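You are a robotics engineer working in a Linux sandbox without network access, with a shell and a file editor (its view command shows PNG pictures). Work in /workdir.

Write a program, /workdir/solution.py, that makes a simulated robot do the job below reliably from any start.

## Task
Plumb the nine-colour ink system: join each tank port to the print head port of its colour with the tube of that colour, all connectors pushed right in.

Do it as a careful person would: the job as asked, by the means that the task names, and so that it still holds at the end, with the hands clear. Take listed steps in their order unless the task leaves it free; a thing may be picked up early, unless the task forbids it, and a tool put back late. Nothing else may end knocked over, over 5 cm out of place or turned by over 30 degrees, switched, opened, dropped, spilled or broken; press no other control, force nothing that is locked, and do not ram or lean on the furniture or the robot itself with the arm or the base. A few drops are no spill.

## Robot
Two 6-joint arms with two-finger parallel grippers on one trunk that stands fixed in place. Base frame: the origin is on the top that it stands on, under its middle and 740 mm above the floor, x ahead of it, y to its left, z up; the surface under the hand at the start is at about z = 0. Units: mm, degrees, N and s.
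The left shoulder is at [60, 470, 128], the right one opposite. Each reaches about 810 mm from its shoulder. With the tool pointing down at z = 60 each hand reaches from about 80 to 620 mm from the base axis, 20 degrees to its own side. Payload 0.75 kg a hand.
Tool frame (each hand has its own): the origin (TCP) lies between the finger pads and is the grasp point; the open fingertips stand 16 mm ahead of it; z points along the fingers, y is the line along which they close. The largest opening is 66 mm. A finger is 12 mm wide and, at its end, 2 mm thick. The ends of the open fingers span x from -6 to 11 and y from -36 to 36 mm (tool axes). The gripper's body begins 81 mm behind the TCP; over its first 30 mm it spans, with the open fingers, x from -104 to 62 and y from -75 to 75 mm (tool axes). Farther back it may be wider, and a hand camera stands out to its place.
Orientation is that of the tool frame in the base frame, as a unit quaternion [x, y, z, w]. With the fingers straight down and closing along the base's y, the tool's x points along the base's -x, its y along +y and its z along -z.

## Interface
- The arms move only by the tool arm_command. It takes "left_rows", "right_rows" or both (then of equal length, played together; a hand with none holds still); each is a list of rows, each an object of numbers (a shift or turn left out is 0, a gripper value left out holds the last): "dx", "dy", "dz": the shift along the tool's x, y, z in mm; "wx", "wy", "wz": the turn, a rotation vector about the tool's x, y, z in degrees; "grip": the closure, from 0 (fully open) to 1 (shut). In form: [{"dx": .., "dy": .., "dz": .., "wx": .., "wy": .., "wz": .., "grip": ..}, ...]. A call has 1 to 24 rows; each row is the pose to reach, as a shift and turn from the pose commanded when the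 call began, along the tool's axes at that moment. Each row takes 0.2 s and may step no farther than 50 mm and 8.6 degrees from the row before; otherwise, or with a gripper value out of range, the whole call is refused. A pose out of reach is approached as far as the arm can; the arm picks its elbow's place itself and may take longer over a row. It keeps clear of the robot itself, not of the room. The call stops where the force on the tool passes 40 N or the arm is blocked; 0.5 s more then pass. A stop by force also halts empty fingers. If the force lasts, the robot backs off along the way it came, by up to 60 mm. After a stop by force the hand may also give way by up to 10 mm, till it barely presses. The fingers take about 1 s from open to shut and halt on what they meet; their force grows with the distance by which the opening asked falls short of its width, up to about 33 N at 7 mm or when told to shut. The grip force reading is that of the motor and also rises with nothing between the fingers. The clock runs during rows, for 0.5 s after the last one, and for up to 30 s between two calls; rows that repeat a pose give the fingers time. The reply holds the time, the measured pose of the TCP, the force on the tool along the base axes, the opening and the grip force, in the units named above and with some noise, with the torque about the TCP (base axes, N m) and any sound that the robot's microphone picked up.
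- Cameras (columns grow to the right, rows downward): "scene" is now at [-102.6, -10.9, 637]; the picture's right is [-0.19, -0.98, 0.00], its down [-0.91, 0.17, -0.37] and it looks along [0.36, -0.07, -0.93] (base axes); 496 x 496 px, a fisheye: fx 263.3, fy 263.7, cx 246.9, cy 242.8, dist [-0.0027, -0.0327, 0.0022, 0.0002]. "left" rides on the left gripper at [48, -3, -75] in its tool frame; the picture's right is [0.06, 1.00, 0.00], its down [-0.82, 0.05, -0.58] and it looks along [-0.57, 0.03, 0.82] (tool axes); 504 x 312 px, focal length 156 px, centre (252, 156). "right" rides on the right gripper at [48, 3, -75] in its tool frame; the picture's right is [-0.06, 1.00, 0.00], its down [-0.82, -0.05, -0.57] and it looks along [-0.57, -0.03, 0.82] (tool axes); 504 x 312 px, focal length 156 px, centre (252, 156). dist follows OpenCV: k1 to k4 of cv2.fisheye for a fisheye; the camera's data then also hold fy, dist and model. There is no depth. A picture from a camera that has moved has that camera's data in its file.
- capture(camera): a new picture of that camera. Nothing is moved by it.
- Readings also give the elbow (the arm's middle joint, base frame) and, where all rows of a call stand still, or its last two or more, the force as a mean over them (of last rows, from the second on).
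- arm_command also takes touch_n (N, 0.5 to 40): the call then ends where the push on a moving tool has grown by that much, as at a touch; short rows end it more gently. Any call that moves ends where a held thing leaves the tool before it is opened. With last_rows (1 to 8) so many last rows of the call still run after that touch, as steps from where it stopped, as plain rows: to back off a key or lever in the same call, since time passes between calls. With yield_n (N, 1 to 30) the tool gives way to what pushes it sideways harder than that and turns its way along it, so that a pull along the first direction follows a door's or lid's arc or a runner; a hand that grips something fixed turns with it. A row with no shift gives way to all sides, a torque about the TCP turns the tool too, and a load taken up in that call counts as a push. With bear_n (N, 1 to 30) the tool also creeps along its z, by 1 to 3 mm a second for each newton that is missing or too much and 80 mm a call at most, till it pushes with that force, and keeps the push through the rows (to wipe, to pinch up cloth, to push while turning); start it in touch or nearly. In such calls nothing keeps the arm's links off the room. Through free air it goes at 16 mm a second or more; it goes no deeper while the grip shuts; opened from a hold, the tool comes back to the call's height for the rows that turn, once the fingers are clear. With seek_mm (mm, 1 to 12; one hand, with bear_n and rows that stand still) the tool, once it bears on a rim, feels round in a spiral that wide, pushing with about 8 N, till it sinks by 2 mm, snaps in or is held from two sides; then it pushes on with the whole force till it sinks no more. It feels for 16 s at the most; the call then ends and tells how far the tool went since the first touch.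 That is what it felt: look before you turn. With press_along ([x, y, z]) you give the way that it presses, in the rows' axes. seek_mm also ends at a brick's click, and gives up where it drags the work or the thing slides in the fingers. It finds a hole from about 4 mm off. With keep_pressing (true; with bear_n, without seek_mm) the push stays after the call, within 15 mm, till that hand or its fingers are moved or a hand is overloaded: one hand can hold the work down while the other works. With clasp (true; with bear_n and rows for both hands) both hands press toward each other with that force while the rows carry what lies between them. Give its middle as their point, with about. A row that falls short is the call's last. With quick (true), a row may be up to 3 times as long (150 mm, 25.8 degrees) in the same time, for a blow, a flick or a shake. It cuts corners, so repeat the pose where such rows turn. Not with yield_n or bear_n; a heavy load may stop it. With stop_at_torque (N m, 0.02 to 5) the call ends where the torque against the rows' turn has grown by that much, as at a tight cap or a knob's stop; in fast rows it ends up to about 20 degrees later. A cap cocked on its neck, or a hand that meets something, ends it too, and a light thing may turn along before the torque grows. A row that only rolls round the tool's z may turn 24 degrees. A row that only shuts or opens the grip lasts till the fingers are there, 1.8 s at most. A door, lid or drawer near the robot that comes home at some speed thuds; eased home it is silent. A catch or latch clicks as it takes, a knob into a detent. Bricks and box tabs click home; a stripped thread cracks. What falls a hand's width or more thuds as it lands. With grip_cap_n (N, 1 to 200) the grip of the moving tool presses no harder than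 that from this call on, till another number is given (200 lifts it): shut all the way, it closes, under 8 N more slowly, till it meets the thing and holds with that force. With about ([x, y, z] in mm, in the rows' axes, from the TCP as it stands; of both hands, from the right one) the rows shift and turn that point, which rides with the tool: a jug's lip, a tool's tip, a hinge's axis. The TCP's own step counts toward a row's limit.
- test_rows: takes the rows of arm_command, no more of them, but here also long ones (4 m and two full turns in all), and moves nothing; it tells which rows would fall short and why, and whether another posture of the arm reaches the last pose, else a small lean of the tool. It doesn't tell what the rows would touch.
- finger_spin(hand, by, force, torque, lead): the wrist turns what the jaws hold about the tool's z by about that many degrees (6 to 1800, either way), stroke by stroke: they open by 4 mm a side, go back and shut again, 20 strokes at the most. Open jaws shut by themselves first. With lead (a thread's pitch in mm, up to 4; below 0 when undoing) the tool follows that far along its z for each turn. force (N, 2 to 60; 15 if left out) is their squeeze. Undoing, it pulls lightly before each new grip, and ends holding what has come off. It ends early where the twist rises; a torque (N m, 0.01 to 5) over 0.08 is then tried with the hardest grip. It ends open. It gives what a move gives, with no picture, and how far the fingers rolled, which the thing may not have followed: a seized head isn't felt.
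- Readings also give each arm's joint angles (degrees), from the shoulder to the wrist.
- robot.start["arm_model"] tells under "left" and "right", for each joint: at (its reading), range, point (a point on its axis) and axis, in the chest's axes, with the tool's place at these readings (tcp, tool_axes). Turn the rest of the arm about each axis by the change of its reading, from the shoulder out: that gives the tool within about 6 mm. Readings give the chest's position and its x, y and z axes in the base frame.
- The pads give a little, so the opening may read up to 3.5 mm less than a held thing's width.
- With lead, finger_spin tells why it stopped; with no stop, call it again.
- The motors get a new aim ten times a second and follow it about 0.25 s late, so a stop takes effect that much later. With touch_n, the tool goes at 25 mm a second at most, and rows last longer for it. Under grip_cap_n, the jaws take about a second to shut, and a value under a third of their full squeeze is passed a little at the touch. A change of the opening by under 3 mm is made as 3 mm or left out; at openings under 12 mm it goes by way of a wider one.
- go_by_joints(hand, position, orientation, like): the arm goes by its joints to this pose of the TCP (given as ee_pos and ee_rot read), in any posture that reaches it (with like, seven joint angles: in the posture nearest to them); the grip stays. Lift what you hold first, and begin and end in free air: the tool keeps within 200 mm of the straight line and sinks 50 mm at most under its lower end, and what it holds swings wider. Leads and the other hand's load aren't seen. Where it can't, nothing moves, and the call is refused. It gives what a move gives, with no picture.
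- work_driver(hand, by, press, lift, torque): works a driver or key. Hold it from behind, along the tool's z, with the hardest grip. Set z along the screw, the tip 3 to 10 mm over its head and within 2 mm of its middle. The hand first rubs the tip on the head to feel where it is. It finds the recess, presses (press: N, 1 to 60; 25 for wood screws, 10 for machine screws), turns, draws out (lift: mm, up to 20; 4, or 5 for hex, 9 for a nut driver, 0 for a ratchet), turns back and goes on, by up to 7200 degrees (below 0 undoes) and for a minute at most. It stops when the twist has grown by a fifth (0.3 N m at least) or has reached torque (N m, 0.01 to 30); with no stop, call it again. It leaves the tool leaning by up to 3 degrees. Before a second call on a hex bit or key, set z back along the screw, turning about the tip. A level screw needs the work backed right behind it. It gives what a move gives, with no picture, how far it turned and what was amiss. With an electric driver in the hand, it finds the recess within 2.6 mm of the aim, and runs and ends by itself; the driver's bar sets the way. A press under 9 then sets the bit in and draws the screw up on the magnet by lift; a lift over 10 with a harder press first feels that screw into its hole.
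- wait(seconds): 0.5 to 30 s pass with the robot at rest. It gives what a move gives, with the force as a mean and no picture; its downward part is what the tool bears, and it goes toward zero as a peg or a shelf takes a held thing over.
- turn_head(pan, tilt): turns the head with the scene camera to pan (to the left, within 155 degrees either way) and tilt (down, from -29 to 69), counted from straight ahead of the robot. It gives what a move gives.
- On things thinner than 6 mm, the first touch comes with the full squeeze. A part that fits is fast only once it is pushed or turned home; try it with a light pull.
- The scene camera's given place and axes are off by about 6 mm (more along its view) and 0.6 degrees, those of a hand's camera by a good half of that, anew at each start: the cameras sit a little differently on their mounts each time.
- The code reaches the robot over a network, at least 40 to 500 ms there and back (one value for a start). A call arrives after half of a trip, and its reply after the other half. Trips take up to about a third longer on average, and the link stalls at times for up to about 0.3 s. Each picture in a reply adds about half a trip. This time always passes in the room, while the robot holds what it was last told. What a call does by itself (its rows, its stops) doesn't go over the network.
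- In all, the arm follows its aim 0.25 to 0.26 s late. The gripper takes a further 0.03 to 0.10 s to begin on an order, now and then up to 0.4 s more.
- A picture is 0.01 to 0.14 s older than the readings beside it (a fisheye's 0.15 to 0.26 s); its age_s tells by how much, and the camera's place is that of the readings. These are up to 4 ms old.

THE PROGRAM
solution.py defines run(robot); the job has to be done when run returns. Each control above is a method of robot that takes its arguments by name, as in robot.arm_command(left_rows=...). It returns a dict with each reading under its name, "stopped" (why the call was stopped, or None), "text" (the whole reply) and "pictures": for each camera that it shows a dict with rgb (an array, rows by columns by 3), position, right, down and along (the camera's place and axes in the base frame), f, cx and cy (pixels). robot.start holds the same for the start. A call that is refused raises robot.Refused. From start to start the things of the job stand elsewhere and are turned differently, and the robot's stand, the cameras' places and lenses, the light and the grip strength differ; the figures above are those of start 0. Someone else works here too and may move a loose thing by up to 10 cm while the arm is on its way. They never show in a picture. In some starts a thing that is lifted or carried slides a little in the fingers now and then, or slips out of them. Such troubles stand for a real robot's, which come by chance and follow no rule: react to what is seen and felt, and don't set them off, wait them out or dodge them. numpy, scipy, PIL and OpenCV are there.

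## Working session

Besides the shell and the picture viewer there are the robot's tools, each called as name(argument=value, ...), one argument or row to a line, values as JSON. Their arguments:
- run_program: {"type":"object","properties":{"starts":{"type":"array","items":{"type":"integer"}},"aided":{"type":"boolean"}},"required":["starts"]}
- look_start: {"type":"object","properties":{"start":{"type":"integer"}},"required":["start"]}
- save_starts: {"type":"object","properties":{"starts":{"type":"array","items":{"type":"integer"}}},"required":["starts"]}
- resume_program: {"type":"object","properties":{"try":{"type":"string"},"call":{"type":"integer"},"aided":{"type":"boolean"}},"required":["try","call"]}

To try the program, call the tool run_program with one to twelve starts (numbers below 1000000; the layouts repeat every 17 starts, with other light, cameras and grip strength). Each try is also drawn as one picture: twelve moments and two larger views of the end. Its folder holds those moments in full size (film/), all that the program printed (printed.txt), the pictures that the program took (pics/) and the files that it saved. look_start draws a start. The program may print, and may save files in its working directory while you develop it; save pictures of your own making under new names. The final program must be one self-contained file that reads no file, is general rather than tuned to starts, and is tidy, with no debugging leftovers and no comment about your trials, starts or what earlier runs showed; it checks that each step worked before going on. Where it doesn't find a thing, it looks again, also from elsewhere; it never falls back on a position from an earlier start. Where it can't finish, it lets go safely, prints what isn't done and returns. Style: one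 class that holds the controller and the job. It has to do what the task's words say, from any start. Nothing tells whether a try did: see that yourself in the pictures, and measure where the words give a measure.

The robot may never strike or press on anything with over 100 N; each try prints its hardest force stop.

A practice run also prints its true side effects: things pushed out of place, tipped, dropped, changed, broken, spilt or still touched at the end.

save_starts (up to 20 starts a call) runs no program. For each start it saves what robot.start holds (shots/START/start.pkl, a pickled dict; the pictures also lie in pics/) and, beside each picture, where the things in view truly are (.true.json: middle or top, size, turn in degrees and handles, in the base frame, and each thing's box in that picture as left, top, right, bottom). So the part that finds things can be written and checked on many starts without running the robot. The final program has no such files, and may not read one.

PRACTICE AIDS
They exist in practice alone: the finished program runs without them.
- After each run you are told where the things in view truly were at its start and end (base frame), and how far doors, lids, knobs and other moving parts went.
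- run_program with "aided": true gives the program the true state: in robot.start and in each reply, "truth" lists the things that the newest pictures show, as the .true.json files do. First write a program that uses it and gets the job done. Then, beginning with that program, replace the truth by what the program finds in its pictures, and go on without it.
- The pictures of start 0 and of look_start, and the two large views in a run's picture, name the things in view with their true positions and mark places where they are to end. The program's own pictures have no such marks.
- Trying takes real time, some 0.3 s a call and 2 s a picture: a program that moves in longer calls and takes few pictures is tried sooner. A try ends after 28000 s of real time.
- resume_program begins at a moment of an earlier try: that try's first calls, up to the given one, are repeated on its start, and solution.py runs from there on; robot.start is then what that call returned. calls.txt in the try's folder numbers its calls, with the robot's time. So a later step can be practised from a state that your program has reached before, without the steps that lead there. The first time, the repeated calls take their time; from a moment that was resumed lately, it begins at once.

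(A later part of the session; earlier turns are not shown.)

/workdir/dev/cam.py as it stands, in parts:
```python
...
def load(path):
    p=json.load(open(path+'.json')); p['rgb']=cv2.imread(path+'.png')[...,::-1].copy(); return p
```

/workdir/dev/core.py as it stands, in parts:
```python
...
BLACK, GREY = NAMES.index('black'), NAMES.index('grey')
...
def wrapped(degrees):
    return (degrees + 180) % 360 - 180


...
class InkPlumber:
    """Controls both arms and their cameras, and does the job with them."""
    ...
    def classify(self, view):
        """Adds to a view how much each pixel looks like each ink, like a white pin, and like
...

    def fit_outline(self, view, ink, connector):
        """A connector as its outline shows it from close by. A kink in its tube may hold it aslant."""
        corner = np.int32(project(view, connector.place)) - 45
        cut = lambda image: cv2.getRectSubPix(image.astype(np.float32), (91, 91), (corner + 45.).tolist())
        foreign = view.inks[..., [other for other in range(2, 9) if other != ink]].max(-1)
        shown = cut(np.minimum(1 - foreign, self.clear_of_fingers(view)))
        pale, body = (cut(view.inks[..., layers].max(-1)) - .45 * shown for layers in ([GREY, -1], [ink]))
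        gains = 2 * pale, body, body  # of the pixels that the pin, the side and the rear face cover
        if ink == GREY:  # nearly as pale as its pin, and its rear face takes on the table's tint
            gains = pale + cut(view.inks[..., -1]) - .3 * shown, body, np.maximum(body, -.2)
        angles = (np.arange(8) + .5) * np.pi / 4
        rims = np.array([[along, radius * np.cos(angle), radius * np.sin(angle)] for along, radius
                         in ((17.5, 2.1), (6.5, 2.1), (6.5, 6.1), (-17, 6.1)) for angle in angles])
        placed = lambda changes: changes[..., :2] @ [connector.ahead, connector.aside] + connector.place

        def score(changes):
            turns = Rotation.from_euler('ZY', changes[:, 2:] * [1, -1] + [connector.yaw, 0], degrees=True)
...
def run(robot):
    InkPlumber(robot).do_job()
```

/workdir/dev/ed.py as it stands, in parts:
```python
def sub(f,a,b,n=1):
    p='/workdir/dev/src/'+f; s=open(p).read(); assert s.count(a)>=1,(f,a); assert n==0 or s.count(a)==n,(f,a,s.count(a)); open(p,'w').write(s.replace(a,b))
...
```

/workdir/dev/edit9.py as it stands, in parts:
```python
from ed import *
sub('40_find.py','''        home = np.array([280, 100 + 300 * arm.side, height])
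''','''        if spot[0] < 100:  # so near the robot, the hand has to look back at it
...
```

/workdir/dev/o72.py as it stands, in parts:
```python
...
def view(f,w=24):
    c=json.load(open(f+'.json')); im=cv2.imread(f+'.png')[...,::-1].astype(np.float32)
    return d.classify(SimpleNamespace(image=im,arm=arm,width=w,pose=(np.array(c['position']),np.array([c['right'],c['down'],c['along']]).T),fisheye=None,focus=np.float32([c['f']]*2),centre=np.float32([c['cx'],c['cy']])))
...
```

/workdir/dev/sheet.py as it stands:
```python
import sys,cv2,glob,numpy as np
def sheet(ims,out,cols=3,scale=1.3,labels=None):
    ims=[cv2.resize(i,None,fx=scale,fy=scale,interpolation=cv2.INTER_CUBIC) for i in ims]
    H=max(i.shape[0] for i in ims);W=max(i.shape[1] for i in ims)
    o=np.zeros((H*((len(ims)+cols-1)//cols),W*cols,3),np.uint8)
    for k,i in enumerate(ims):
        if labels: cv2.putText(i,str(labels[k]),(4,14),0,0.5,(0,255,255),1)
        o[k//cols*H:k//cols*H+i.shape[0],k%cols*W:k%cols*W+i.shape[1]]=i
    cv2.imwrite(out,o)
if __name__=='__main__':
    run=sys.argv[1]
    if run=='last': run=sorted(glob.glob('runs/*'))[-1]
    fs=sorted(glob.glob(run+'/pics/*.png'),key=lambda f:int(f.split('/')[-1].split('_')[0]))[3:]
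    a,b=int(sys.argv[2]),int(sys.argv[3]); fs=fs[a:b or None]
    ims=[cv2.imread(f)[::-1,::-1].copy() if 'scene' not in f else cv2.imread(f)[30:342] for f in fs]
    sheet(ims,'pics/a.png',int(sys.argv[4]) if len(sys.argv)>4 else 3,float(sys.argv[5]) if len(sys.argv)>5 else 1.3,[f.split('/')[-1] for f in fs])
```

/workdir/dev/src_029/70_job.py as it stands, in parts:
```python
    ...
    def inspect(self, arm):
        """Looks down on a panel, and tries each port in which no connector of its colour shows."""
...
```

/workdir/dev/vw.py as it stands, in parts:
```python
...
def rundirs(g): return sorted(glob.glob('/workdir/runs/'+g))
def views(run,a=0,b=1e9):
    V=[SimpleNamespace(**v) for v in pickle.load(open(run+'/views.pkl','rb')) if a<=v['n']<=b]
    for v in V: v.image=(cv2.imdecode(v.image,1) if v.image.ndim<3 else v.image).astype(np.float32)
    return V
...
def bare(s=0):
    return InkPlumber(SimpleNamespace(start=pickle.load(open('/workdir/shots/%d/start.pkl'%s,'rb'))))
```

View /workdir/pics/a.png

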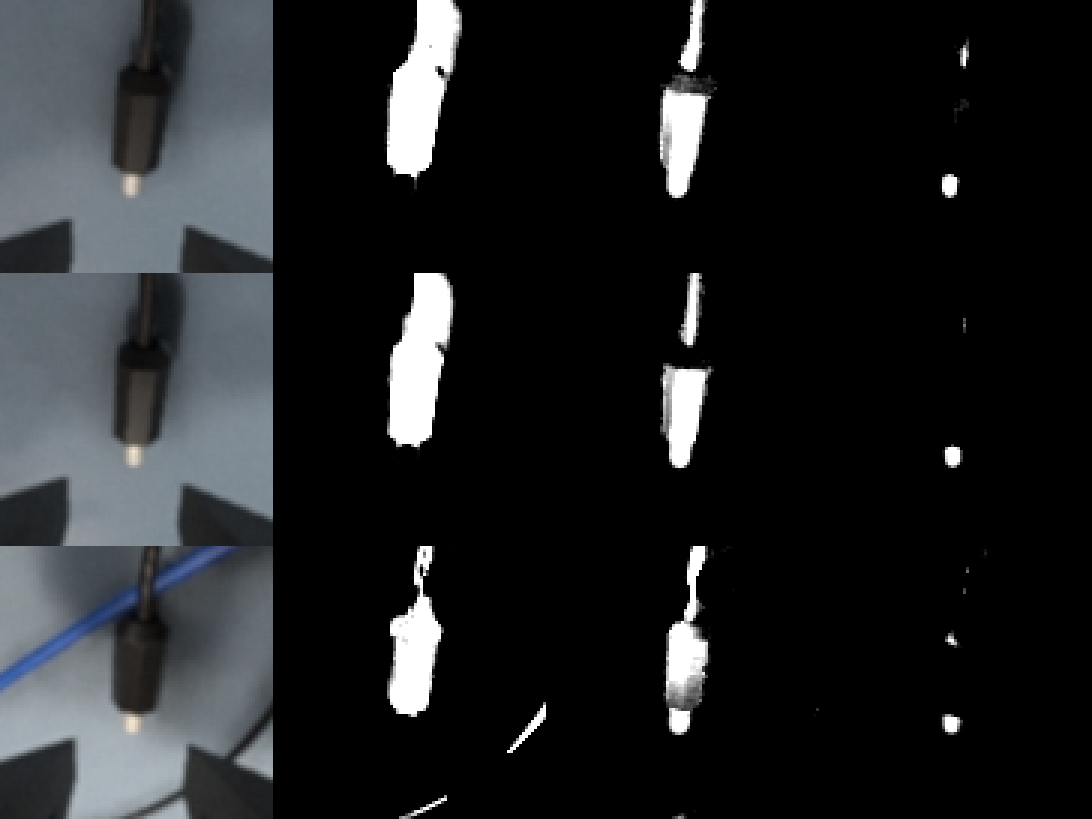

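```bash
cd /workdir/dev; cat > o74.py <<'E'
from vw import *
import core, inspect, textwrap, multiprocessing as mp
src=textwrap.dedent(inspect.getsource(InkPlumber.fit_outline))
a="    if ink == GREY:"
new=src.replace("    gains = 2 * pale, body, body","    if ink == BLACK:\n        pale -= 2 * cut(view.inks[..., BLACK] * view.inks[..., GREY]) / 2\n    gains = 2 * pale, body, body")
ns=dict(vars(core)); exec(new,ns); newfit=ns['fit_outline']
InkPlumber.note=lambda *a:None
def work(run):
    d=bare(0); out=[]
    try: V=pickle.load(open(run+'/views.pkl','rb'))
    except Exception: return out
    for k in V:
        if k['by']=='hover' and k['ink']==0 and k.get('found') and k['found'][0][1] is not None and k['found'][0][1].score>.5:
            v=SimpleNamespace(**k); v.image=cv2.imdecode(k['image'],1).astype(np.float32); d.classify(v)
            c=k['found'][0][1]; vars(c).setdefault('pitch',0)
            f=lambda r: np.array([(r.place-c.place)@c.ahead,(r.place-c.place)@c.aside,wrapped(r.yaw-c.yaw),r.pitch])
            out.append((run[-11:],k['n'],f(d.fit_outline(v,0,c)),f(newfit(d,v,0,c))))
    return out
with mp.Pool(6) as p:
    for o in p.map(work,rundirs('029_*')+rundirs('028_*')+rundirs('030_*')+rundirs('035_*')):
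        for r in o: print(*r, '  <<<' if np.abs(r[2]-r[3]).max()>3 else '')
E
nproc; time timeout 200 python3 o74.py
```

```text
2
029_start22 453 [ 0.2  0.1 -0.7 -0. ] [ 0.3  0.2 -0.5 -0. ] 
029_start22 482 [-1.2 -0.  -0.6 -0. ] [-0.8 -0.1 -0.  -0. ] 
029_start30 457 [-1.9  0.1  1.  -0. ] [-1.5  0.1  1.2 -0. ] 
029_start30 484 [ 0.2 -0.7 -1.1 -0. ] [ 0.  -0.7 -0.9 -0. ] 
029_start30 1888 [-1.3 -0.3  4.3  0. ] [-0.5 -0.3  3.5  0. ] 
029_start30 1904 [-1.2  0.2  1.3 -0. ] [-0.7  0.1  1.3 -0. ] 
029_start30 1933 [ 0.2 -0.7 -0.8 -0. ] [ 0.2 -0.7 -0.7 -0. ] 
029_start46 218 [-2.9  0.  -0.7 -0. ] [-2.2  0.  -0.8 -0. ] 
029_start46 351 [-1.  -0.1  1.  -0. ] [-0.5 -0.1  0.9 -0. ] 
029_start47 404 [-0.2  0.1  0.8 -0. ] [-0.2  0.1  0.8 -0. ] 
029_start47 430 [-0.6 -0.4  0.3 -0. ] [-0.6 -0.5  0.3 -0. ] 
029_start47 1974 [ 0.3  0.2  0.6 -0. ] [ 0.3  0.2  0.6 -0. ] 
029_start47 2004 [-4.3 -0.2 -1.4  8.5] [-4.3 -0.2 -1.4  8.7] 
029_start47 4535 [-5.4 -0.  -2.7 13.6] [-5.4 -0.  -2.4 13.7] 
029_start47 4576 [-2.5  0.2 -1.8 -0. ] [-2.4  0.2 -1.8 -0. ] 
029_start48 251 [-0.6  0.3 -1.   0. ] [ 0.1  0.3 -1.  -0. ] 
029_start48 388 [-0.   0.3 -0.5 -0. ] [-0.   0.3 -0.4 -0. ] 
029_start49 330 [-2.3 -0.2  1.3 -0. ] [-2.  -0.2  1.4 -0. ] 
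029_start49 442 [-0.3  0.1 -1.8 -0. ] [-0.2  0.1 -1.7 -0. ] 
029_start49 1111 [-1.9  0.1 -0.9 -0. ] [-1.8  0.1 -0.9 -0. ] 
029_start49 2555 [-0.5  0.6 -0.  -0. ] [-0.6  0.6  1.9 -0. ] 
029_start49 2614 [-2.   0.4  0.5 -9.3] [ -1.4   0.5  -0.3 -12.4]   <<<
029_start49 3600 [ -3.1  -0.5  -1.8 -15. ] [ -2.6  -0.5  -1.7 -14.4] 
029_start50 399 [-1.   0.3  0.6 -0. ] [-1.   0.3  0.6 -0. ] 
029_start50 456 [-1.   0.1  0.4  0. ] [-0.8  0.1  0.3  0. ] 
029_start51 288 [ 0.1  0.6 -0.2 -0. ] [ 0.1  0.6 -0.2 -0. ] 
029_start51 315 [-0.1 -0.1  1.  -0. ] [-0.1 -0.1  1.  -0. ] 
029_start51 1133 [-0.2  0.3  1.5 -0. ] [ 0.1  0.3  1.8 -0. ] 
029_start51 2120 [-1.7  0.7 -2.8 -0. ] [-1.7  0.6 -3.1 -0. ] 
029_start51 5376 [-1.8 -0.1 -3.1 -0. ] [-1.6 -0.  -3.9 -0. ] 
029_start51 5619 [-0.5 -0.2 -0.5 -0. ] [-0.1 -0.2 -1.4 -0. ] 
029_start51 5659 [-2.1  0.  -2.4  0. ] [-1.7 -0.  -2.5 -0. ] 
029_start51 8369 [-2.5 -0.7  0.6 -0. ] [-2.5 -0.7  0.6 -0. ] 
029_start51 9209 [ -1.9  -0.5   2.3 -10.2] [ -1.4  -0.6   2.4 -12.7] 
029_start51 11591 [-1.  -0.2 -2.3 -0. ] [-0.6 -0.2 -2.3 -0. ] 
029_start52 332 [-2.3  1.1 -0.2 -0. ] [-2.   1.1 -0.1 -0. ] 
029_start52 384 [-0.8 -0.   0.5  0. ] [-0.2 -0.   0.6 -0. ] 
029_start52 1400 [-1.2 -0.5  0.6 -0. ] [-1.  -0.4  0.6 -0. ] 
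029_start53 344 [-1.8  0.6 -0.1 -0. ] [-1.5  0.6  0.  -0. ] 
029_start53 433 [ 0.   0.4  0.7 -0. ] [ 0.   0.4  0.7 -0. ] 
029_start54 381 [-0.8 -0.  -1.8 -0. ] [-0.4 -0.1 -1.8 -0. ] 
029_start54 410 [-0.6 -0.2  0.1 -0. ] [-0.3 -0.3 -0.3 -0. ] 
029_start55 229 [-0.6  0.7 -1.4 -0. ] [-0.2  0.6 -1.6 -0. ] 
029_start55 393 [-1.6  0.2 -1.8  0. ] [-0.5  0.2 -1.8  0. ] 
028_start19 345 [-0.5  0.2  0.8 -0. ] [-0.1  0.3  0.7 -0. ] 
028_start19 493 [-1.2  0.2 -1.8  0. ] [-1.   0.2 -1.9  0. ] 
028_start22 651 [-3.8  0.9 -2.7  0. ] [-2.4  0.7 -2.3  0. ] 
028_start22 717 [-0.9 -0.3  0.6 -0. ] [-0.7 -0.2  0.9 -0. ] 
028_start22 798 [-7.5  0.2 -2.1 22.3] [-6.2  0.2 -2.  19.2]   <<<
028_start22 1118 [-1.  -0.   0.4  0. ] [-0.5 -0.   0.4 -0. ] 
028_start29 226 [-2.3  0.4  0.5 -0. ] [-1.7  0.4  0.4 -0. ] 
028_start29 448 [-0.6 -0.  -1.6 -0. ] [-0.6 -0.  -1.5 -0. ] 
028_start30 678 [-2.6  0.1 -1.9 -0. ] [-2.3  0.1 -1.7 -0. ] 
028_start30 704 [-0.8 -0.3  1.  -0. ] [-0.9 -0.3  0.7 -0. ] 
028_start31 277 [-0.7  0.2  1.4 -0. ] [-0.5  0.2  1.2 -0. ] 
028_start31 439 [-1.4  0.4 -0.5  0. ] [-0.1  0.4 -0.4 -0. ] 
028_start33 410 [-0.3 -0.2  0.4 -0. ] [-0.2 -0.2  0.5 -0. ] 
028_start33 467 [ 0.3  0.2  0.2 -0. ] [ 0.3  0.2  0.1 -0. ] 
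028_start41 495 [-2.2 -1.  -0.6 -0. ] [-2.2 -0.9  0.3 -0. ] 
028_start41 591 [-1.9  0.5 -0.8 -0. ] [-1.4  0.5 -0.6 -0. ] 
028_start42 292 [-0.9 -0.2 -0.5  0. ] [-0.9 -0.2 -0.3  0. ] 
028_start42 541 [-0.5  0.4  0.4  0. ] [ 0.1  0.4  0.4 -0. ] 
028_start43 280 [-0.5  0.2  1.2 -0. ] [-0.4  0.2  1.1 -0. ] 
028_start43 307 [-2.2  0.1 -0.   0. ] [-2.3  0.1  0.1  0. ] 
028_start44 317 [-2.1  0.1 -0.4 -0. ] [-2.   0.1  0.2 -0. ] 
028_start44 346 [-0.6 -0.   0.6 -0. ] [-0.4  0.   0.5 -0. ] 
028_start45 447 [-1.4 -1.2 -0.6 -0. ] [-1.4 -1.3 -0.4 -0. ] 
028_start45 503 [-0.1 -0.2  0.2  0. ] [ 0.3 -0.2  0.2 -0. ] 
028_start46 220 [-0.4  0.1 -1.5  0. ] [-0.   0.1 -1.5 -0. ] 
028_start46 550 [-0.9 -0.4  0.6 -0. ] [-0.7 -0.3  0.6 -0. ] 
035_start72 90 [-14.9   0.3  -5.2  31.7] [-1.2  0.2 -0.4  0. ]   <<<
035_start72 108 [-14.   -0.1  -3.9  33.2] [-1.9  0.1 -0.   0. ]   <<<
035_start72 169 [-2.2 -0.   2.   0. ] [-1.3 -0.1  1.1  0. ] 
real	0m14.021s
user	0m22.672s
sys	0m3.647s
```

```bash
cd /workdir/dev; python3 - <<'E'
from ed import *
sub('40_find.py','''        gains = 2 * pale, body, body''','''        if ink == BLACK:  # the lit side of its body must not pass for its pin
            pale -= cut(view.inks[..., BLACK] * view.inks[..., GREY])
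        gains = 2 * pale, body, body''')
E
tail -c 200 src/50_grasp.py | cat -A | tail -3; head -3 src/60_plug.py
python3 - <<'E'
p='/workdir/dev/src/50_grasp.py'; s=open(p).read().rstrip('\n')+'\n\n'; open(p,'w').write(s)
E
python3 build.py final; awk 'length>110' ../solution.py; python3 lint.py | grep -v 'no doc'; diff ../solution.py final_033.py; cp ../solution.py final_036.py; cp -r src src_036; python3 -c "import ast;ast.parse(open('/workdir/solution.py').read())"
```

```text
            self.set_grip(arm, SNUG + 1)$
            pose = self.tool(arm)$
            self.move(arm, raised(pose, max(0, 95 - pose[0][2])))$
    # ---------------------------------------------------------------- plugging in

    @staticmethod
unused run
unused __init__
145d144
<         self.bundles = []  # places at which the fingers closed on more than one tube
680d678
<         view.things = np.maximum(view.taken, view.inks[..., :2].max(-1))  # with the faintest tubes, too
694c692
<         free = (x > -40) & (x < 560) & (y > -360) & (y < 660) & (np.hypot(x, y) > 80)
---
>         free = (x > 40) & (x < 560) & (y > -360) & (y < 660)
778,779d775
<         if ink == BLACK:  # the lit side of its body must not pass for its pin
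<             pale -= cut(view.inks[..., BLACK] * view.inks[..., GREY])
821,822d816
<         if spot[0] < 100:  # so near the robot, the hand has to look back at it
<             spot, tilt = (170, spot[1]), -30
847a842
>         things = np.maximum(view.taken, view.inks[..., :2].max(-1))
849c844
<         seen = self.on_table(view, view.things, [*connector.place[:2], connector.yaw], flanks)
---
>         seen = self.on_table(view, things, [*connector.place[:2], connector.yaw], flanks)
854,855c849
<         spots = [(x, 100 + across * arm.side) for xs in ((430, 300, 170), (40,))
<                  for across in (320, 170, 450, 40) for x in xs]
---
>         spots = [(x, 100 + across * arm.side) for across in (320, 170, 450, 40) for x in (430, 300, 170)]
1033,1035c1027
<         cost = lengths / 100 + 8 * self.on_table(view, view.things, path, flanks, 3).mean((1, 2)) - shows
<         for place in self.bundles:
<             cost += 3 * (np.linalg.norm(path[:, :2] - place[:2], axis=1) < 25)
---
>         cost = lengths / 100 + 8 * self.on_table(view, view.taken, path, flanks, 3).mean((1, 2)) - shows
1070,1073c1062
<         if arm.width > 4.3:
<             self.bundles.append(piece.place)
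<             raise Setback('the fingers cannot get its tube apart from the others')
<         if arm.width < 1.5:
---
>         if not 1.5 < arm.width < 7:
1105d1093
< 
```

run_program(
  starts=[79,81,82,83,84,85,86,87,88,89,90,91],
)

```text
start 79: the program ran to its end; ended at 1410 s after 891 calls; force stops 0; side effects: none; picture: runs/036_start79/film.png
truly, at the start (base frame, mm): yellow ink tube middle [195.0, 169.0, 3.0]; yellow tube connector middle [186.0, 461.0, 6.0], turned -1.0 degrees; yellow tube connector middle [202.0, -122.0, 6.0], turned -2.0 degrees; blue ink tube middle [232.0, 72.0, 3.0]; blue tube connector middle [225.0, 365.0, 7.0], turned 1.0 degrees; blue tube connector middle [235.0, -221.0, 6.0], turned 1.0 degrees; orange ink tube middle [198.0, 155.0, 3.0]; orange tube connector middle [250.0, 443.0, 6.0], turned -10.0 degrees; orange tube connector middle [139.0, -132.0, 6.0], turned -11.0 degrees; black ink tube middle [292.0, 134.0, 3.0]; black tube connector middle [297.0, 427.0, 6.0], turned -1.0 degrees; black tube connector middle [286.0, -159.0, 6.0], turned -1.0 degrees; pink ink tube middle [321.0, 64.0, 3.0]; pink tube connector middle [331.0, 356.0, 6.0], turned -2.0 degrees; pink tube connector middle [311.0, -229.0, 6.0], turned -2.0 degrees; green ink tube middle [358.0, 179.0, 3.0]
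truly, at the end (base frame, mm): yellow ink tube middle [353.0, 67.0, 17.0]; yellow tube connector middle [488.0, 219.0, 40.0], turned -88.0 degrees; blue ink tube middle [382.0, 150.0, 21.0]; blue tube connector middle [488.0, 371.0, 40.0], turned -90.0 degrees; orange ink tube middle [381.0, 18.0, 19.0]; orange tube connector middle [488.0, 181.0, 40.0], turned -88.0 degrees; orange tube connector middle [488.0, -200.0, 40.0], turned 93.0 degrees; black ink tube middle [388.0, 225.0, 21.0]; pink ink tube middle [386.0, 57.0, 19.0]; green ink tube middle [376.0, 38.0, 15.0]; green tube connector middle [488.0, 143.0, 40.0], turned -92.0 degrees; grey ink tube middle [396.0, 184.0, 15.0]; grey tube connector middle [488.0, 409.0, 40.0], turned -90.0 degrees; grey tube connector middle [488.0, 39.0, 40.0], turned 83.0 degrees; red ink tube middle [383.0, 105.0, 15.0]; red tube connector middle [488.0, 295.0, 40.0], turned -93.0 degrees
All nine tubes are plugged in at both ends.

start 81: the program ran to its end; ended at 1166 s after 893 calls; force stops 1, the hardest at 40 N; side effects: none; picture: runs/036_start81/film.png
truly, at the start (base frame, mm): yellow ink tube middle [170.0, 188.0, 3.0]; yellow tube connector middle [177.0, 481.0, 6.0], turned -1.0 degrees; yellow tube connector middle [164.0, -105.0, 6.0], turned -1.0 degrees; blue ink tube middle [220.0, 158.0, 3.0]; blue tube connector middle [214.0, 451.0, 6.0], turned 1.0 degrees; blue tube connector middle [226.0, -135.0, 6.0], turned 1.0 degrees; orange ink tube middle [276.0, 33.0, 3.0]; orange tube connector middle [255.0, 325.0, 6.0], turned 4.0 degrees; orange tube connector middle [300.0, -259.0, 6.0], turned 5.0 degrees; black ink tube middle [299.0, 95.0, 3.0]; black tube connector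 middle [296.0, 388.0, 6.0], turned 0.0 degrees; black tube connector middle [314.0, -197.0, 6.0], turned 6.0 degrees; pink ink tube middle [350.0, 40.0, 3.0]; pink tube connector middle [334.0, 332.0, 6.0], turned 3.0 degrees; pink tube connector middle [365.0, -253.0, 6.0], turned 5.0 degrees; green ink tube middle [341.0, 216.0, 4.0]
truly, at the end (base frame, mm): yellow ink tube middle [353.0, 67.0, 17.0]; yellow tube connector middle [488.0, 219.0, 39.0], turned -84.0 degrees; blue ink tube middle [381.0, 159.0, 22.0]; blue tube connector middle [488.0, 371.0, 40.0], turned -89.0 degrees; orange ink tube middle [370.0, -6.0, 17.0]; orange tube connector middle [488.0, 181.0, 40.0], turned -89.0 degrees; black ink tube middle [388.0, 227.0, 21.0]; black tube connector middle [488.0, 10.0, 40.0], turned 92.0 degrees; pink ink tube middle [389.0, 57.0, 17.0]; green ink tube middle [374.0, 52.0, 18.0]; green tube connector middle [488.0, 143.0, 40.0], turned -88.0 degrees; grey ink tube middle [406.0, 174.0, 18.0]; grey tube connector middle [488.0, 409.0, 40.0], turned -89.0 degrees; grey tube connector middle [488.0, 40.0, 40.0], turned 86.0 degrees; red ink tube middle [385.0, 108.0, 14.0]; red tube connector middle [488.0, 295.0, 40.0], turned -86.0 degrees
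All nine tubes are plugged in at both ends.

start 82: the program ran to its end; ended at 1357 s after 895 calls; force stops 0; side effects: none; picture: runs/036_start82/film.png
truly, at the start (base frame, mm): yellow ink tube middle [224.0, 32.0, 3.0]; yellow tube connector middle [166.0, 318.0, 7.0], turned 11.0 degrees; yellow tube connector middle [293.0, -252.0, 6.0], turned 12.0 degrees; blue ink tube middle [182.0, 142.0, 3.0]; blue tube connector middle [178.0, -151.0, 7.0], turned 0.0 degrees; orange ink tube middle [236.0, 121.0, 4.0]; orange tube connector middle [255.0, 410.0, 6.0], turned -1.0 degrees; orange tube connector middle [136.0, -138.0, 7.0], turned -56.0 degrees; black ink tube middle [308.0, 172.0, 3.0]; black tube connector middle [304.0, 465.0, 6.0], turned 1.0 degrees; black tube connector middle [311.0, -121.0, 6.0], turned 1.0 degrees; pink ink tube middle [346.0, 34.0, 3.0]; pink tube connector middle [320.0, 326.0, 6.0], turned 6.0 degrees; pink tube connector middle [384.0, -256.0, 6.0], turned 6.0 degrees; green ink tube middle [376.0, 85.0, 3.0]; green tube connector middle [348.0, 372.0, 6.0], turned 10.0 degrees
truly, at the end (base frame, mm): yellow ink tube middle [359.0, 50.0, 17.0]; yellow tube connector middle [488.0, 219.0, 40.0], turned -86.0 degrees; blue ink tube middle [387.0, 143.0, 25.0]; blue tube connector middle [488.0, 371.0, 40.0], turned -88.0 degrees; orange ink tube middle [393.0, 8.0, 24.0]; orange tube connector middle [488.0, 181.0, 40.0], turned -87.0 degrees; black ink tube middle [387.0, 227.0, 22.0]; black tube connector middle [487.0, 10.0, 40.0], turned 89.0 degrees; pink ink tube middle [385.0, 50.0, 14.0]; pink tube connector middle [488.0, 257.0, 40.0], turned -87.0 degrees; green ink tube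 middle [384.0, 52.0, 14.0]; green tube connector middle [488.0, 143.0, 40.0], turned -88.0 degrees; grey ink tube middle [390.0, 191.0, 15.0]; grey tube connector middle [488.0, 40.0, 40.0], turned 98.0 degrees; red ink tube middle [384.0, 105.0, 17.0]; red tube connector middle [488.0, 295.0, 40.0], turned -85.0 degrees
All nine tubes are plugged in at both ends.

start 83: the program ran to its end; ended at 1233 s after 842 calls; force stops 1, the hardest at 40 N; side effects: none; picture: runs/036_start83/film.png
truly, at the start (base frame, mm): yellow ink tube middle [227.0, 12.0, 3.0]; yellow tube connector middle [234.0, 304.0, 6.0], turned -12.0 degrees; yellow tube connector middle [244.0, -280.0, 6.0], turned 4.0 degrees; blue ink tube middle [191.0, 139.0, 3.0]; blue tube connector middle [192.0, 432.0, 6.0], turned 1.0 degrees; blue tube connector middle [188.0, -154.0, 6.0], turned 0.0 degrees; orange ink tube middle [171.0, 205.0, 3.0]; orange tube connector middle [211.0, 493.0, 6.0], turned -3.0 degrees; orange tube connector middle [158.0, -85.0, 6.0], turned -4.0 degrees; black ink tube middle [280.0, 149.0, 3.0]; black tube connector middle [260.0, 441.0, 6.0], turned 4.0 degrees; black tube connector middle [316.0, -141.0, 7.0], turned 9.0 degrees; pink ink tube middle [303.0, 66.0, 3.0]; pink tube connector middle [321.0, 358.0, 6.0], turned -4.0 degrees; pink tube connector middle [284.0, -227.0, 6.0], turned -4.0 degrees; green ink tube middle [359.0, 158.0, 3.0]
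truly, at the end (base frame, mm): yellow ink tube middle [354.0, 65.0, 16.0]; yellow tube connector middle [488.0, 219.0, 40.0], turned -87.0 degrees; blue ink tube middle [380.0, 158.0, 25.0]; blue tube connector middle [488.0, 371.0, 40.0], turned -86.0 degrees; orange ink tube middle [369.0, -7.0, 19.0]; orange tube connector middle [488.0, 181.0, 40.0], turned -92.0 degrees; orange tube connector middle [488.0, -200.0, 40.0], turned 91.0 degrees; black ink tube middle [393.0, 211.0, 23.0]; black tube connector middle [488.0, 447.0, 40.0], turned -90.0 degrees; pink ink tube middle [392.0, 57.0, 18.0]; pink tube connector middle [488.0, 257.0, 40.0], turned -88.0 degrees; green ink tube middle [368.0, 35.0, 13.0]; green tube connector middle [488.0, 143.0, 40.0], turned -88.0 degrees; grey ink tube middle [389.0, 201.0, 17.0]; red ink tube middle [389.0, 112.0, 14.0]; red tube connector middle [488.0, 295.0, 40.0], turned -89.0 degrees
All nine tubes are plugged in at both ends.

start 84: the program ran to its end; ended at 1442 s after 877 calls; force stops 0; side effects: none; picture: runs/036_start84/film.png
truly, at the start (base frame, mm): yellow ink tube middle [162.0, 188.0, 3.0]; yellow tube connector middle [190.0, 480.0, 6.0], turned -5.0 degrees; yellow tube connector middle [134.0, -104.0, 6.0], turned -5.0 degrees; blue ink tube middle [232.0, 89.0, 3.0]; blue tube connector middle [230.0, 382.0, 6.0], turned 1.0 degrees; blue tube connector middle [235.0, -204.0, 6.0], turned 1.0 degrees; orange ink tube middle [274.0, 193.0, 3.0]; orange tube connector middle [275.0, 486.0, 6.0], turned -2.0 degrees; orange tube connector middle [272.0, -100.0, 6.0], turned 0.0 degrees; black ink tube middle [285.0, 130.0, 3.0]; black tube connector middle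 [286.0, 423.0, 6.0], turned -2.0 degrees; black tube connector middle [288.0, -163.0, 6.0], turned 1.0 degrees; pink ink tube middle [333.0, 185.0, 3.0]; pink tube connector middle [348.0, 478.0, 6.0], turned -3.0 degrees; pink tube connector middle [318.0, -107.0, 6.0], turned -3.0 degrees; green ink tube middle [394.0, 192.0, 3.0]
truly, at the end (base frame, mm): yellow ink tube middle [354.0, 66.0, 16.0]; yellow tube connector middle [488.0, 219.0, 40.0], turned -91.0 degrees; blue ink tube middle [381.0, 158.0, 19.0]; blue tube connector middle [488.0, 371.0, 40.0], turned -86.0 degrees; orange ink tube middle [383.0, 19.0, 16.0]; orange tube connector middle [488.0, 181.0, 40.0], turned -89.0 degrees; orange tube connector middle [488.0, -200.0, 40.0], turned 92.0 degrees; black ink tube middle [392.0, 213.0, 19.0]; pink ink tube middle [387.0, 56.0, 17.0]; pink tube connector middle [488.0, 257.0, 40.0], turned -89.0 degrees; green ink tube middle [385.0, 57.0, 16.0]; green tube connector middle [488.0, 143.0, 40.0], turned -89.0 degrees; grey ink tube middle [389.0, 191.0, 15.0]; grey tube connector middle [488.0, 409.0, 40.0], turned -90.0 degrees; grey tube connector middle [488.0, 40.0, 40.0], turned 94.0 degrees; red ink tube middle [391.0, 102.0, 15.0]
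All nine tubes are plugged in at both ends.

start 85: the program ran to its end; ended at 1582 s after 952 calls; force stops 0; side effects: none; picture: runs/036_start85/film.png
truly, at the start (base frame, mm): yellow ink tube middle [183.0, 65.0, 3.0]; yellow tube connector middle [215.0, -226.0, 6.0], turned 6.0 degrees; blue ink tube middle [237.0, 171.0, 3.0]; blue tube connector middle [241.0, 464.0, 6.0], turned -1.0 degrees; blue tube connector middle [233.0, -122.0, 6.0], turned -1.0 degrees; orange ink tube middle [278.0, 75.0, 3.0]; orange tube connector middle [276.0, 368.0, 6.0], turned 0.0 degrees; orange tube connector middle [279.0, -218.0, 6.0], turned 0.0 degrees; black ink tube middle [310.0, 134.0, 3.0]; black tube connector middle [366.0, 418.0, 6.0], turned -22.0 degrees; black tube connector middle [300.0, -158.0, 6.0], turned 0.0 degrees; pink ink tube middle [306.0, 186.0, 3.0]; pink tube connector middle [283.0, 478.0, 6.0], turned 5.0 degrees; pink tube connector middle [318.0, -107.0, 6.0], turned 2.0 degrees; green ink tube middle [357.0, 117.0, 3.0]; green tube connector middle [377.0, 408.0, 6.0], turned -13.0 degrees
truly, at the end (base frame, mm): yellow ink tube middle [354.0, 72.0, 16.0]; yellow tube connector middle [488.0, 219.0, 40.0], turned -88.0 degrees; blue ink tube middle [381.0, 160.0, 23.0]; blue tube connector middle [488.0, 371.0, 40.0], turned -88.0 degrees; orange ink tube middle [370.0, -7.0, 16.0]; orange tube connector middle [488.0, 181.0, 40.0], turned -88.0 degrees; orange tube connector middle [488.0, -200.0, 40.0], turned 92.0 degrees; black ink tube middle [389.0, 229.0, 18.0]; pink ink tube middle [402.0, 61.0, 25.0]; green ink tube middle [379.0, 50.0, 14.0]; green tube connector middle [488.0,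 143.0, 40.0], turned -88.0 degrees; grey ink tube middle [394.0, 185.0, 15.0]; grey tube connector middle [488.0, 409.0, 40.0], turned -88.0 degrees; grey tube connector middle [488.0, 40.0, 40.0], turned 81.0 degrees; red ink tube middle [381.0, 103.0, 14.0]; red tube connector middle [488.0, 295.0, 40.0], turned -88.0 degrees
All nine tubes are plugged in at both ends.

start 86: the program ran to its end; ended at 1166 s after 807 calls; force stops 1, the hardest at 40 N; side effects: none; picture: runs/036_start86/film.png
truly, at the start (base frame, mm): yellow ink tube middle [159.0, 156.0, 3.0]; yellow tube connector middle [115.0, -134.0, 6.0], turned -9.0 degrees; blue ink tube middle [240.0, 132.0, 3.0]; blue tube connector middle [240.0, 425.0, 6.0], turned 0.0 degrees; blue tube connector middle [240.0, -161.0, 6.0], turned 0.0 degrees; orange ink tube middle [313.0, 2.0, 3.0]; orange tube connector middle [267.0, 291.0, 6.0], turned 5.0 degrees; orange tube connector middle [354.0, -287.0, 6.0], turned 9.0 degrees; black ink tube middle [297.0, 185.0, 3.0]; black tube connector middle [304.0, 478.0, 6.0], turned -2.0 degrees; black tube connector middle [287.0, -108.0, 6.0], turned -2.0 degrees; pink ink tube middle [343.0, 212.0, 3.0]; pink tube connector middle [353.0, 504.0, 6.0], turned -2.0 degrees; pink tube connector middle [333.0, -81.0, 7.0], turned -2.0 degrees; green ink tube middle [360.0, 132.0, 3.0]; green tube connector middle [360.0, 425.0, 6.0], turned 0.0 degrees
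truly, at the end (base frame, mm): yellow ink tube middle [353.0, 77.0, 17.0]; yellow tube connector middle [488.0, 219.0, 40.0], turned -89.0 degrees; blue ink tube middle [380.0, 158.0, 24.0]; blue tube connector middle [488.0, 371.0, 40.0], turned -88.0 degrees; orange ink tube middle [370.0, -6.0, 18.0]; orange tube connector middle [488.0, 181.0, 40.0], turned -88.0 degrees; black ink tube middle [388.0, 225.0, 21.0]; pink ink tube middle [387.0, 56.0, 15.0]; green ink tube middle [365.0, 39.0, 16.0]; green tube connector middle [488.0, 143.0, 40.0], turned -88.0 degrees; grey ink tube middle [392.0, 187.0, 16.0]; grey tube connector middle [488.0, 409.0, 40.0], turned -90.0 degrees; grey tube connector middle [488.0, 40.0, 40.0], turned 102.0 degrees; red ink tube middle [384.0, 101.0, 15.0]; red tube connector middle [488.0, 295.0, 40.0], turned -90.0 degrees; teal ink tube middle [372.0, 141.0, 16.0]
All nine tubes are plugged in at both ends.

start 87: the program ran to its end; ended at 1233 s after 784 calls; force stops 1, the hardest at 40 N; side effects: none; picture: runs/036_start87/film.png
truly, at the start (base frame, mm): yellow ink tube middle [158.0, 102.0, 3.0]; yellow tube connector middle [207.0, 391.0, 6.0], turned -10.0 degrees; yellow tube connector middle [110.0, -187.0, 6.0], turned -9.0 degrees; blue ink tube middle [223.0, 199.0, 3.0]; blue tube connector middle [255.0, 478.0, 6.0], turned -18.0 degrees; blue tube connector middle [279.0, -82.0, 6.0], turned 12.0 degrees; orange ink tube middle [250.0, 75.0, 3.0]; orange tube connector middle [277.0, 365.0, 6.0], turned 3.0 degrees; orange tube connector middle [236.0, -215.0, 6.0], turned 1.0 degrees; black ink tube middle [267.0, 206.0, 4.0]; black tube connector middle [217.0, 493.0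, 7.0], turned -1.0 degrees; black tube connector middle [298.0, -82.0, 6.0], turned -4.0 degrees; pink ink tube middle [350.0, 187.0, 3.0]; pink tube connector middle [360.0, 480.0, 6.0], turned -2.0 degrees; pink tube connector middle [340.0, -106.0, 6.0], turned -2.0 degrees; green ink tube middle [326.0, 106.0, 3.0]
truly, at the end (base frame, mm): yellow ink tube middle [354.0, 75.0, 18.0]; yellow tube connector middle [488.0, 219.0, 40.0], turned -88.0 degrees; blue ink tube middle [386.0, 162.0, 19.0]; blue tube connector middle [488.0, 371.0, 40.0], turned -88.0 degrees; orange ink tube middle [394.0, 29.0, 26.0]; orange tube connector middle [488.0, 181.0, 40.0], turned -91.0 degrees; orange tube connector middle [488.0, -200.0, 40.0], turned 89.0 degrees; black ink tube middle [393.0, 213.0, 24.0]; pink ink tube middle [385.0, 54.0, 17.0]; pink tube connector middle [488.0, 257.0, 40.0], turned -89.0 degrees; green ink tube middle [379.0, 50.0, 17.0]; green tube connector middle [488.0, 143.0, 40.0], turned -95.0 degrees; grey ink tube middle [388.0, 189.0, 15.0]; grey tube connector middle [488.0, 409.0, 40.0], turned -90.0 degrees; grey tube connector middle [488.0, 39.0, 40.0], turned 88.0 degrees; red ink tube middle [385.0, 90.0, 14.0]
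All nine tubes are plugged in at both ends.

start 88: the program ran to its end; ended at 1382 s after 904 calls; force stops 0; side effects: none; picture: runs/036_start88/film.png
truly, at the start (base frame, mm): yellow ink tube middle [181.0, 188.0, 3.0]; yellow tube connector middle [197.0, 481.0, 6.0], turned -3.0 degrees; yellow tube connector middle [166.0, -104.0, 6.0], turned -3.0 degrees; blue ink tube middle [245.0, 197.0, 3.0]; blue tube connector middle [263.0, 490.0, 6.0], turned -4.0 degrees; blue tube connector middle [230.0, -95.0, 7.0], turned -4.0 degrees; orange ink tube middle [250.0, 92.0, 3.0]; orange tube connector middle [298.0, 379.0, 7.0], turned -27.0 degrees; orange tube connector middle [232.0, -200.0, 6.0], turned -3.0 degrees; black ink tube middle [284.0, 144.0, 3.0]; black tube connector middle [274.0, 437.0, 6.0], turned 2.0 degrees; black tube connector middle [295.0, -149.0, 6.0], turned 2.0 degrees; pink ink tube middle [322.0, 151.0, 3.0]; pink tube connector middle [314.0, 444.0, 6.0], turned 1.0 degrees; pink tube connector middle [329.0, -142.0, 6.0], turned 1.0 degrees; green ink tube middle [360.0, 132.0, 3.0]
truly, at the end (base frame, mm): yellow ink tube middle [353.0, 76.0, 17.0]; yellow tube connector middle [488.0, 219.0, 40.0], turned -91.0 degrees; blue ink tube middle [384.0, 169.0, 20.0]; blue tube connector middle [488.0, 371.0, 40.0], turned -89.0 degrees; orange ink tube middle [393.0, 25.0, 24.0]; orange tube connector middle [488.0, 181.0, 40.0], turned -89.0 degrees; orange tube connector middle [488.0, -200.0, 40.0], turned 90.0 degrees; black ink tube middle [396.0, 212.0, 25.0]; pink ink tube middle [385.0, 55.0, 16.0]; green ink tube middle [380.0, 48.0, 14.0]; green tube connector middle [488.0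, 143.0, 40.0], turned -92.0 degrees; grey ink tube middle [397.0, 182.0, 16.0]; grey tube connector middle [488.0, 409.0, 40.0], turned -90.0 degrees; grey tube connector middle [488.0, 40.0, 40.0], turned 90.0 degrees; red ink tube middle [382.0, 104.0, 14.0]; red tube connector middle [488.0, 295.0, 40.0], turned -88.0 degrees
All nine tubes are plugged in at both ends.

start 89: the program ran to its end; ended at 1365 s after 821 calls; force stops 0; side effects: none; picture: runs/036_start89/film.png
truly, at the start (base frame, mm): yellow ink tube middle [236.0, 188.0, 3.0]; yellow tube connector middle [286.0, 476.0, 6.0], turned -9.0 degrees; yellow tube connector middle [172.0, -97.0, 6.0], turned -14.0 degrees; blue ink tube middle [236.0, 116.0, 3.0]; blue tube connector middle [207.0, 405.0, 6.0], turned 8.0 degrees; blue tube connector middle [231.0, -175.0, 6.0], turned 0.0 degrees; orange ink tube middle [268.0, 109.0, 4.0]; orange tube connector middle [268.0, 402.0, 10.0], turned 3.0 degrees; orange tube connector middle [270.0, -183.0, 7.0], turned 0.0 degrees; black ink tube middle [272.0, 180.0, 3.0]; black tube connector middle [240.0, 471.0, 6.0], turned 4.0 degrees; black tube connector middle [295.0, -111.0, 6.0], turned 1.0 degrees; pink ink tube middle [330.0, 108.0, 3.0]; pink tube connector middle [330.0, 401.0, 6.0], turned 0.0 degrees; pink tube connector middle [330.0, -185.0, 6.0], turned 0.0 degrees; green ink tube middle [355.0, 170.0, 3.0]
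truly, at the end (base frame, mm): yellow ink tube middle [353.0, 68.0, 18.0]; yellow tube connector middle [488.0, 219.0, 40.0], turned -90.0 degrees; blue ink tube middle [380.0, 159.0, 24.0]; blue tube connector middle [488.0, 371.0, 40.0], turned -89.0 degrees; orange ink tube middle [398.0, 31.0, 26.0]; orange tube connector middle [488.0, 181.0, 40.0], turned 90.0 degrees; black ink tube middle [392.0, 218.0, 20.0]; black tube connector middle [488.0, 447.0, 40.0], turned -87.0 degrees; pink ink tube middle [387.0, 60.0, 17.0]; pink tube connector middle [488.0, 257.0, 40.0], turned -88.0 degrees; green ink tube middle [385.0, 49.0, 14.0]; green tube connector middle [488.0, 143.0, 40.0], turned -89.0 degrees; grey ink tube middle [394.0, 186.0, 15.0]; red ink tube middle [387.0, 102.0, 14.0]; red tube connector middle [488.0, 295.0, 40.0], turned -87.0 degrees; teal ink tube middle [372.0, 141.0, 14.0]
All nine tubes are plugged in at both ends.

start 90: the program ran to its end; ended at 3651 s after 2656 calls; force stops 13, the hardest at 49 N; side effects: none; picture: runs/036_start90/film.png
truly, at the start (base frame, mm): yellow ink tube middle [227.0, 45.0, 3.0]; yellow tube connector middle [174.0, 332.0, 6.0], turned 8.0 degrees; yellow tube connector middle [273.0, -245.0, 6.0], turned 10.0 degrees; blue ink tube middle [274.0, 197.0, 4.0]; blue tube connector middle [328.0, 484.0, 6.0], turned -9.0 degrees; blue tube connector middle [234.0, -93.0, 7.0], turned -11.0 degrees; orange ink tube middle [205.0, 170.0, 3.0]; orange tube connector middle [228.0, 461.0, 6.0], turned 0.0 degrees; orange tube connector middle [163.0, -119.0, 6.0], turned -7.0 degrees; black ink tube middle [287.0, 135.0, 3.0]; black tube connector middle [284.0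, 428.0, 6.0], turned -4.0 degrees; black tube connector middle [293.0, -158.0, 6.0], turned 1.0 degrees; pink ink tube middle [330.0, 108.0, 3.0]; pink tube connector middle [330.0, 401.0, 6.0], turned 0.0 degrees; pink tube connector middle [330.0, -185.0, 6.0], turned 0.0 degrees; green ink tube middle [360.0, 132.0, 3.0]
truly, at the end (base frame, mm): yellow ink tube middle [358.0, 46.0, 17.0]; yellow tube connector middle [488.0, 219.0, 40.0], turned -88.0 degrees; blue ink tube middle [386.0, 163.0, 18.0]; orange ink tube middle [381.0, 6.0, 22.0]; orange tube connector middle [487.0, 181.0, 40.0], turned -89.0 degrees; orange tube connector middle [487.0, -200.0, 40.0], turned 92.0 degrees; black ink tube middle [308.0, 187.0, 14.0]; black tube connector middle [142.0, 408.0, 6.0], turned -144.0 degrees; pink ink tube middle [387.0, 54.0, 21.0]; pink tube connector middle [488.0, 257.0, 40.0], turned -89.0 degrees; green ink tube middle [381.0, 54.0, 14.0]; green tube connector middle [488.0, 143.0, 40.0], turned -90.0 degrees; grey ink tube middle [390.0, 190.0, 14.0]; red ink tube middle [395.0, 111.0, 14.0]; teal ink tube middle [379.0, 185.0, 15.0]; black encoder sensor middle [300.0, -335.0, 11.0], turned -90.0 degrees
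Not done: the black tube is not in its tank port; its connector is not to be seen

start 91: the program ran to its end; ended at 1261 s after 885 calls; force stops 0; side effects: none; picture: runs/036_start91/film.png
truly, at the start (base frame, mm): yellow ink tube middle [217.0, 28.0, 3.0]; yellow tube connector middle [173.0, 317.0, 6.0], turned 7.0 degrees; yellow tube connector middle [261.0, -262.0, 6.0], turned 9.0 degrees; blue ink tube middle [241.0, 132.0, 4.0]; blue tube connector middle [242.0, 425.0, 6.0], turned 0.0 degrees; blue tube connector middle [236.0, -161.0, 7.0], turned -8.0 degrees; orange ink tube middle [255.0, 185.0, 3.0]; orange tube connector middle [223.0, 475.0, 7.0], turned 4.0 degrees; orange tube connector middle [273.0, -107.0, 6.0], turned 5.0 degrees; black ink tube middle [226.0, 188.0, 4.0]; black tube connector middle [265.0, 477.0, 6.0], turned -3.0 degrees; black tube connector middle [184.0, -102.0, 6.0], turned -4.0 degrees; pink ink tube middle [305.0, 89.0, 3.0]; pink tube connector middle [328.0, 381.0, 6.0], turned -5.0 degrees; pink tube connector middle [281.0, -203.0, 6.0], turned -5.0 degrees; green ink tube middle [360.0, 132.0, 3.0]
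truly, at the end (base frame, mm): yellow ink tube middle [354.0, 66.0, 17.0]; yellow tube connector middle [488.0, 219.0, 40.0], turned -85.0 degrees; blue ink tube middle [387.0, 146.0, 24.0]; blue tube connector middle [488.0, 371.0, 40.0], turned -90.0 degrees; orange ink tube middle [376.0, 6.0, 16.0]; orange tube connector middle [488.0, 181.0, 40.0], turned -89.0 degrees; black ink tube middle [390.0, 216.0, 22.0]; black tube connector middle [488.0, 447.0, 40.0], turned -89.0 degrees; pink ink tube middle [388.0, 46.0, 19.0]; pink tube connector middle [488.0, 257.0, 40.0], turned -88.0 degrees; green ink tube middle [377.0, 55.0, 16.0]; green tube connector middle [488.0, 143.0, 40.0], turned -89.0 degrees; grey ink tube middle [404.0, 176.0, 17.0]; red ink tube middle [385.0, 109.0, 14.0]; red tube connector middle [488.0, 295.0, 40.0], turned -89.0 degrees; teal ink tube middle [365.0, 149.0, 14.0]
All nine tubes are plugged in at both ends.
```

```bash
cd /workdir; cmp solution.py dev/final_036.py && echo same; python3 -c "
import cv2,glob,numpy as np
T=[]
for s in (79,81,82,83,84,85,86,87,88,89,90,91):
    f=sorted(glob.glob('runs/036_start%d/film/*.png'%s))[-1]
    im=cv2.resize(cv2.imread(f)[115:290,225:445],None,fx=2,fy=2,interpolation=cv2.INTER_CUBIC)
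    cv2.putText(im,str(s),(5,22),0,.8,(255,255,255),2); T.append(im)
cv2.imwrite('pics/b.png',np.vstack([np.hstack(T[i:i+3]) for i in range(0,12,3)]))"; cat runs/036_start90/printed.txt; ls runs/036_start90/film; ls runs/036_start90/pics | wc -l
```

```text
same
Not done: the black tube is not in its tank port; its connector is not to be seen
00_0s.png
01_76s.png
02_165s.png
03_331s.png
04_625s.png
05_858s.png
06_1304s.png
07_1779s.png
08_2307s.png
09_2693s.png
10_3144s.png
11_3651s.png
1154
```

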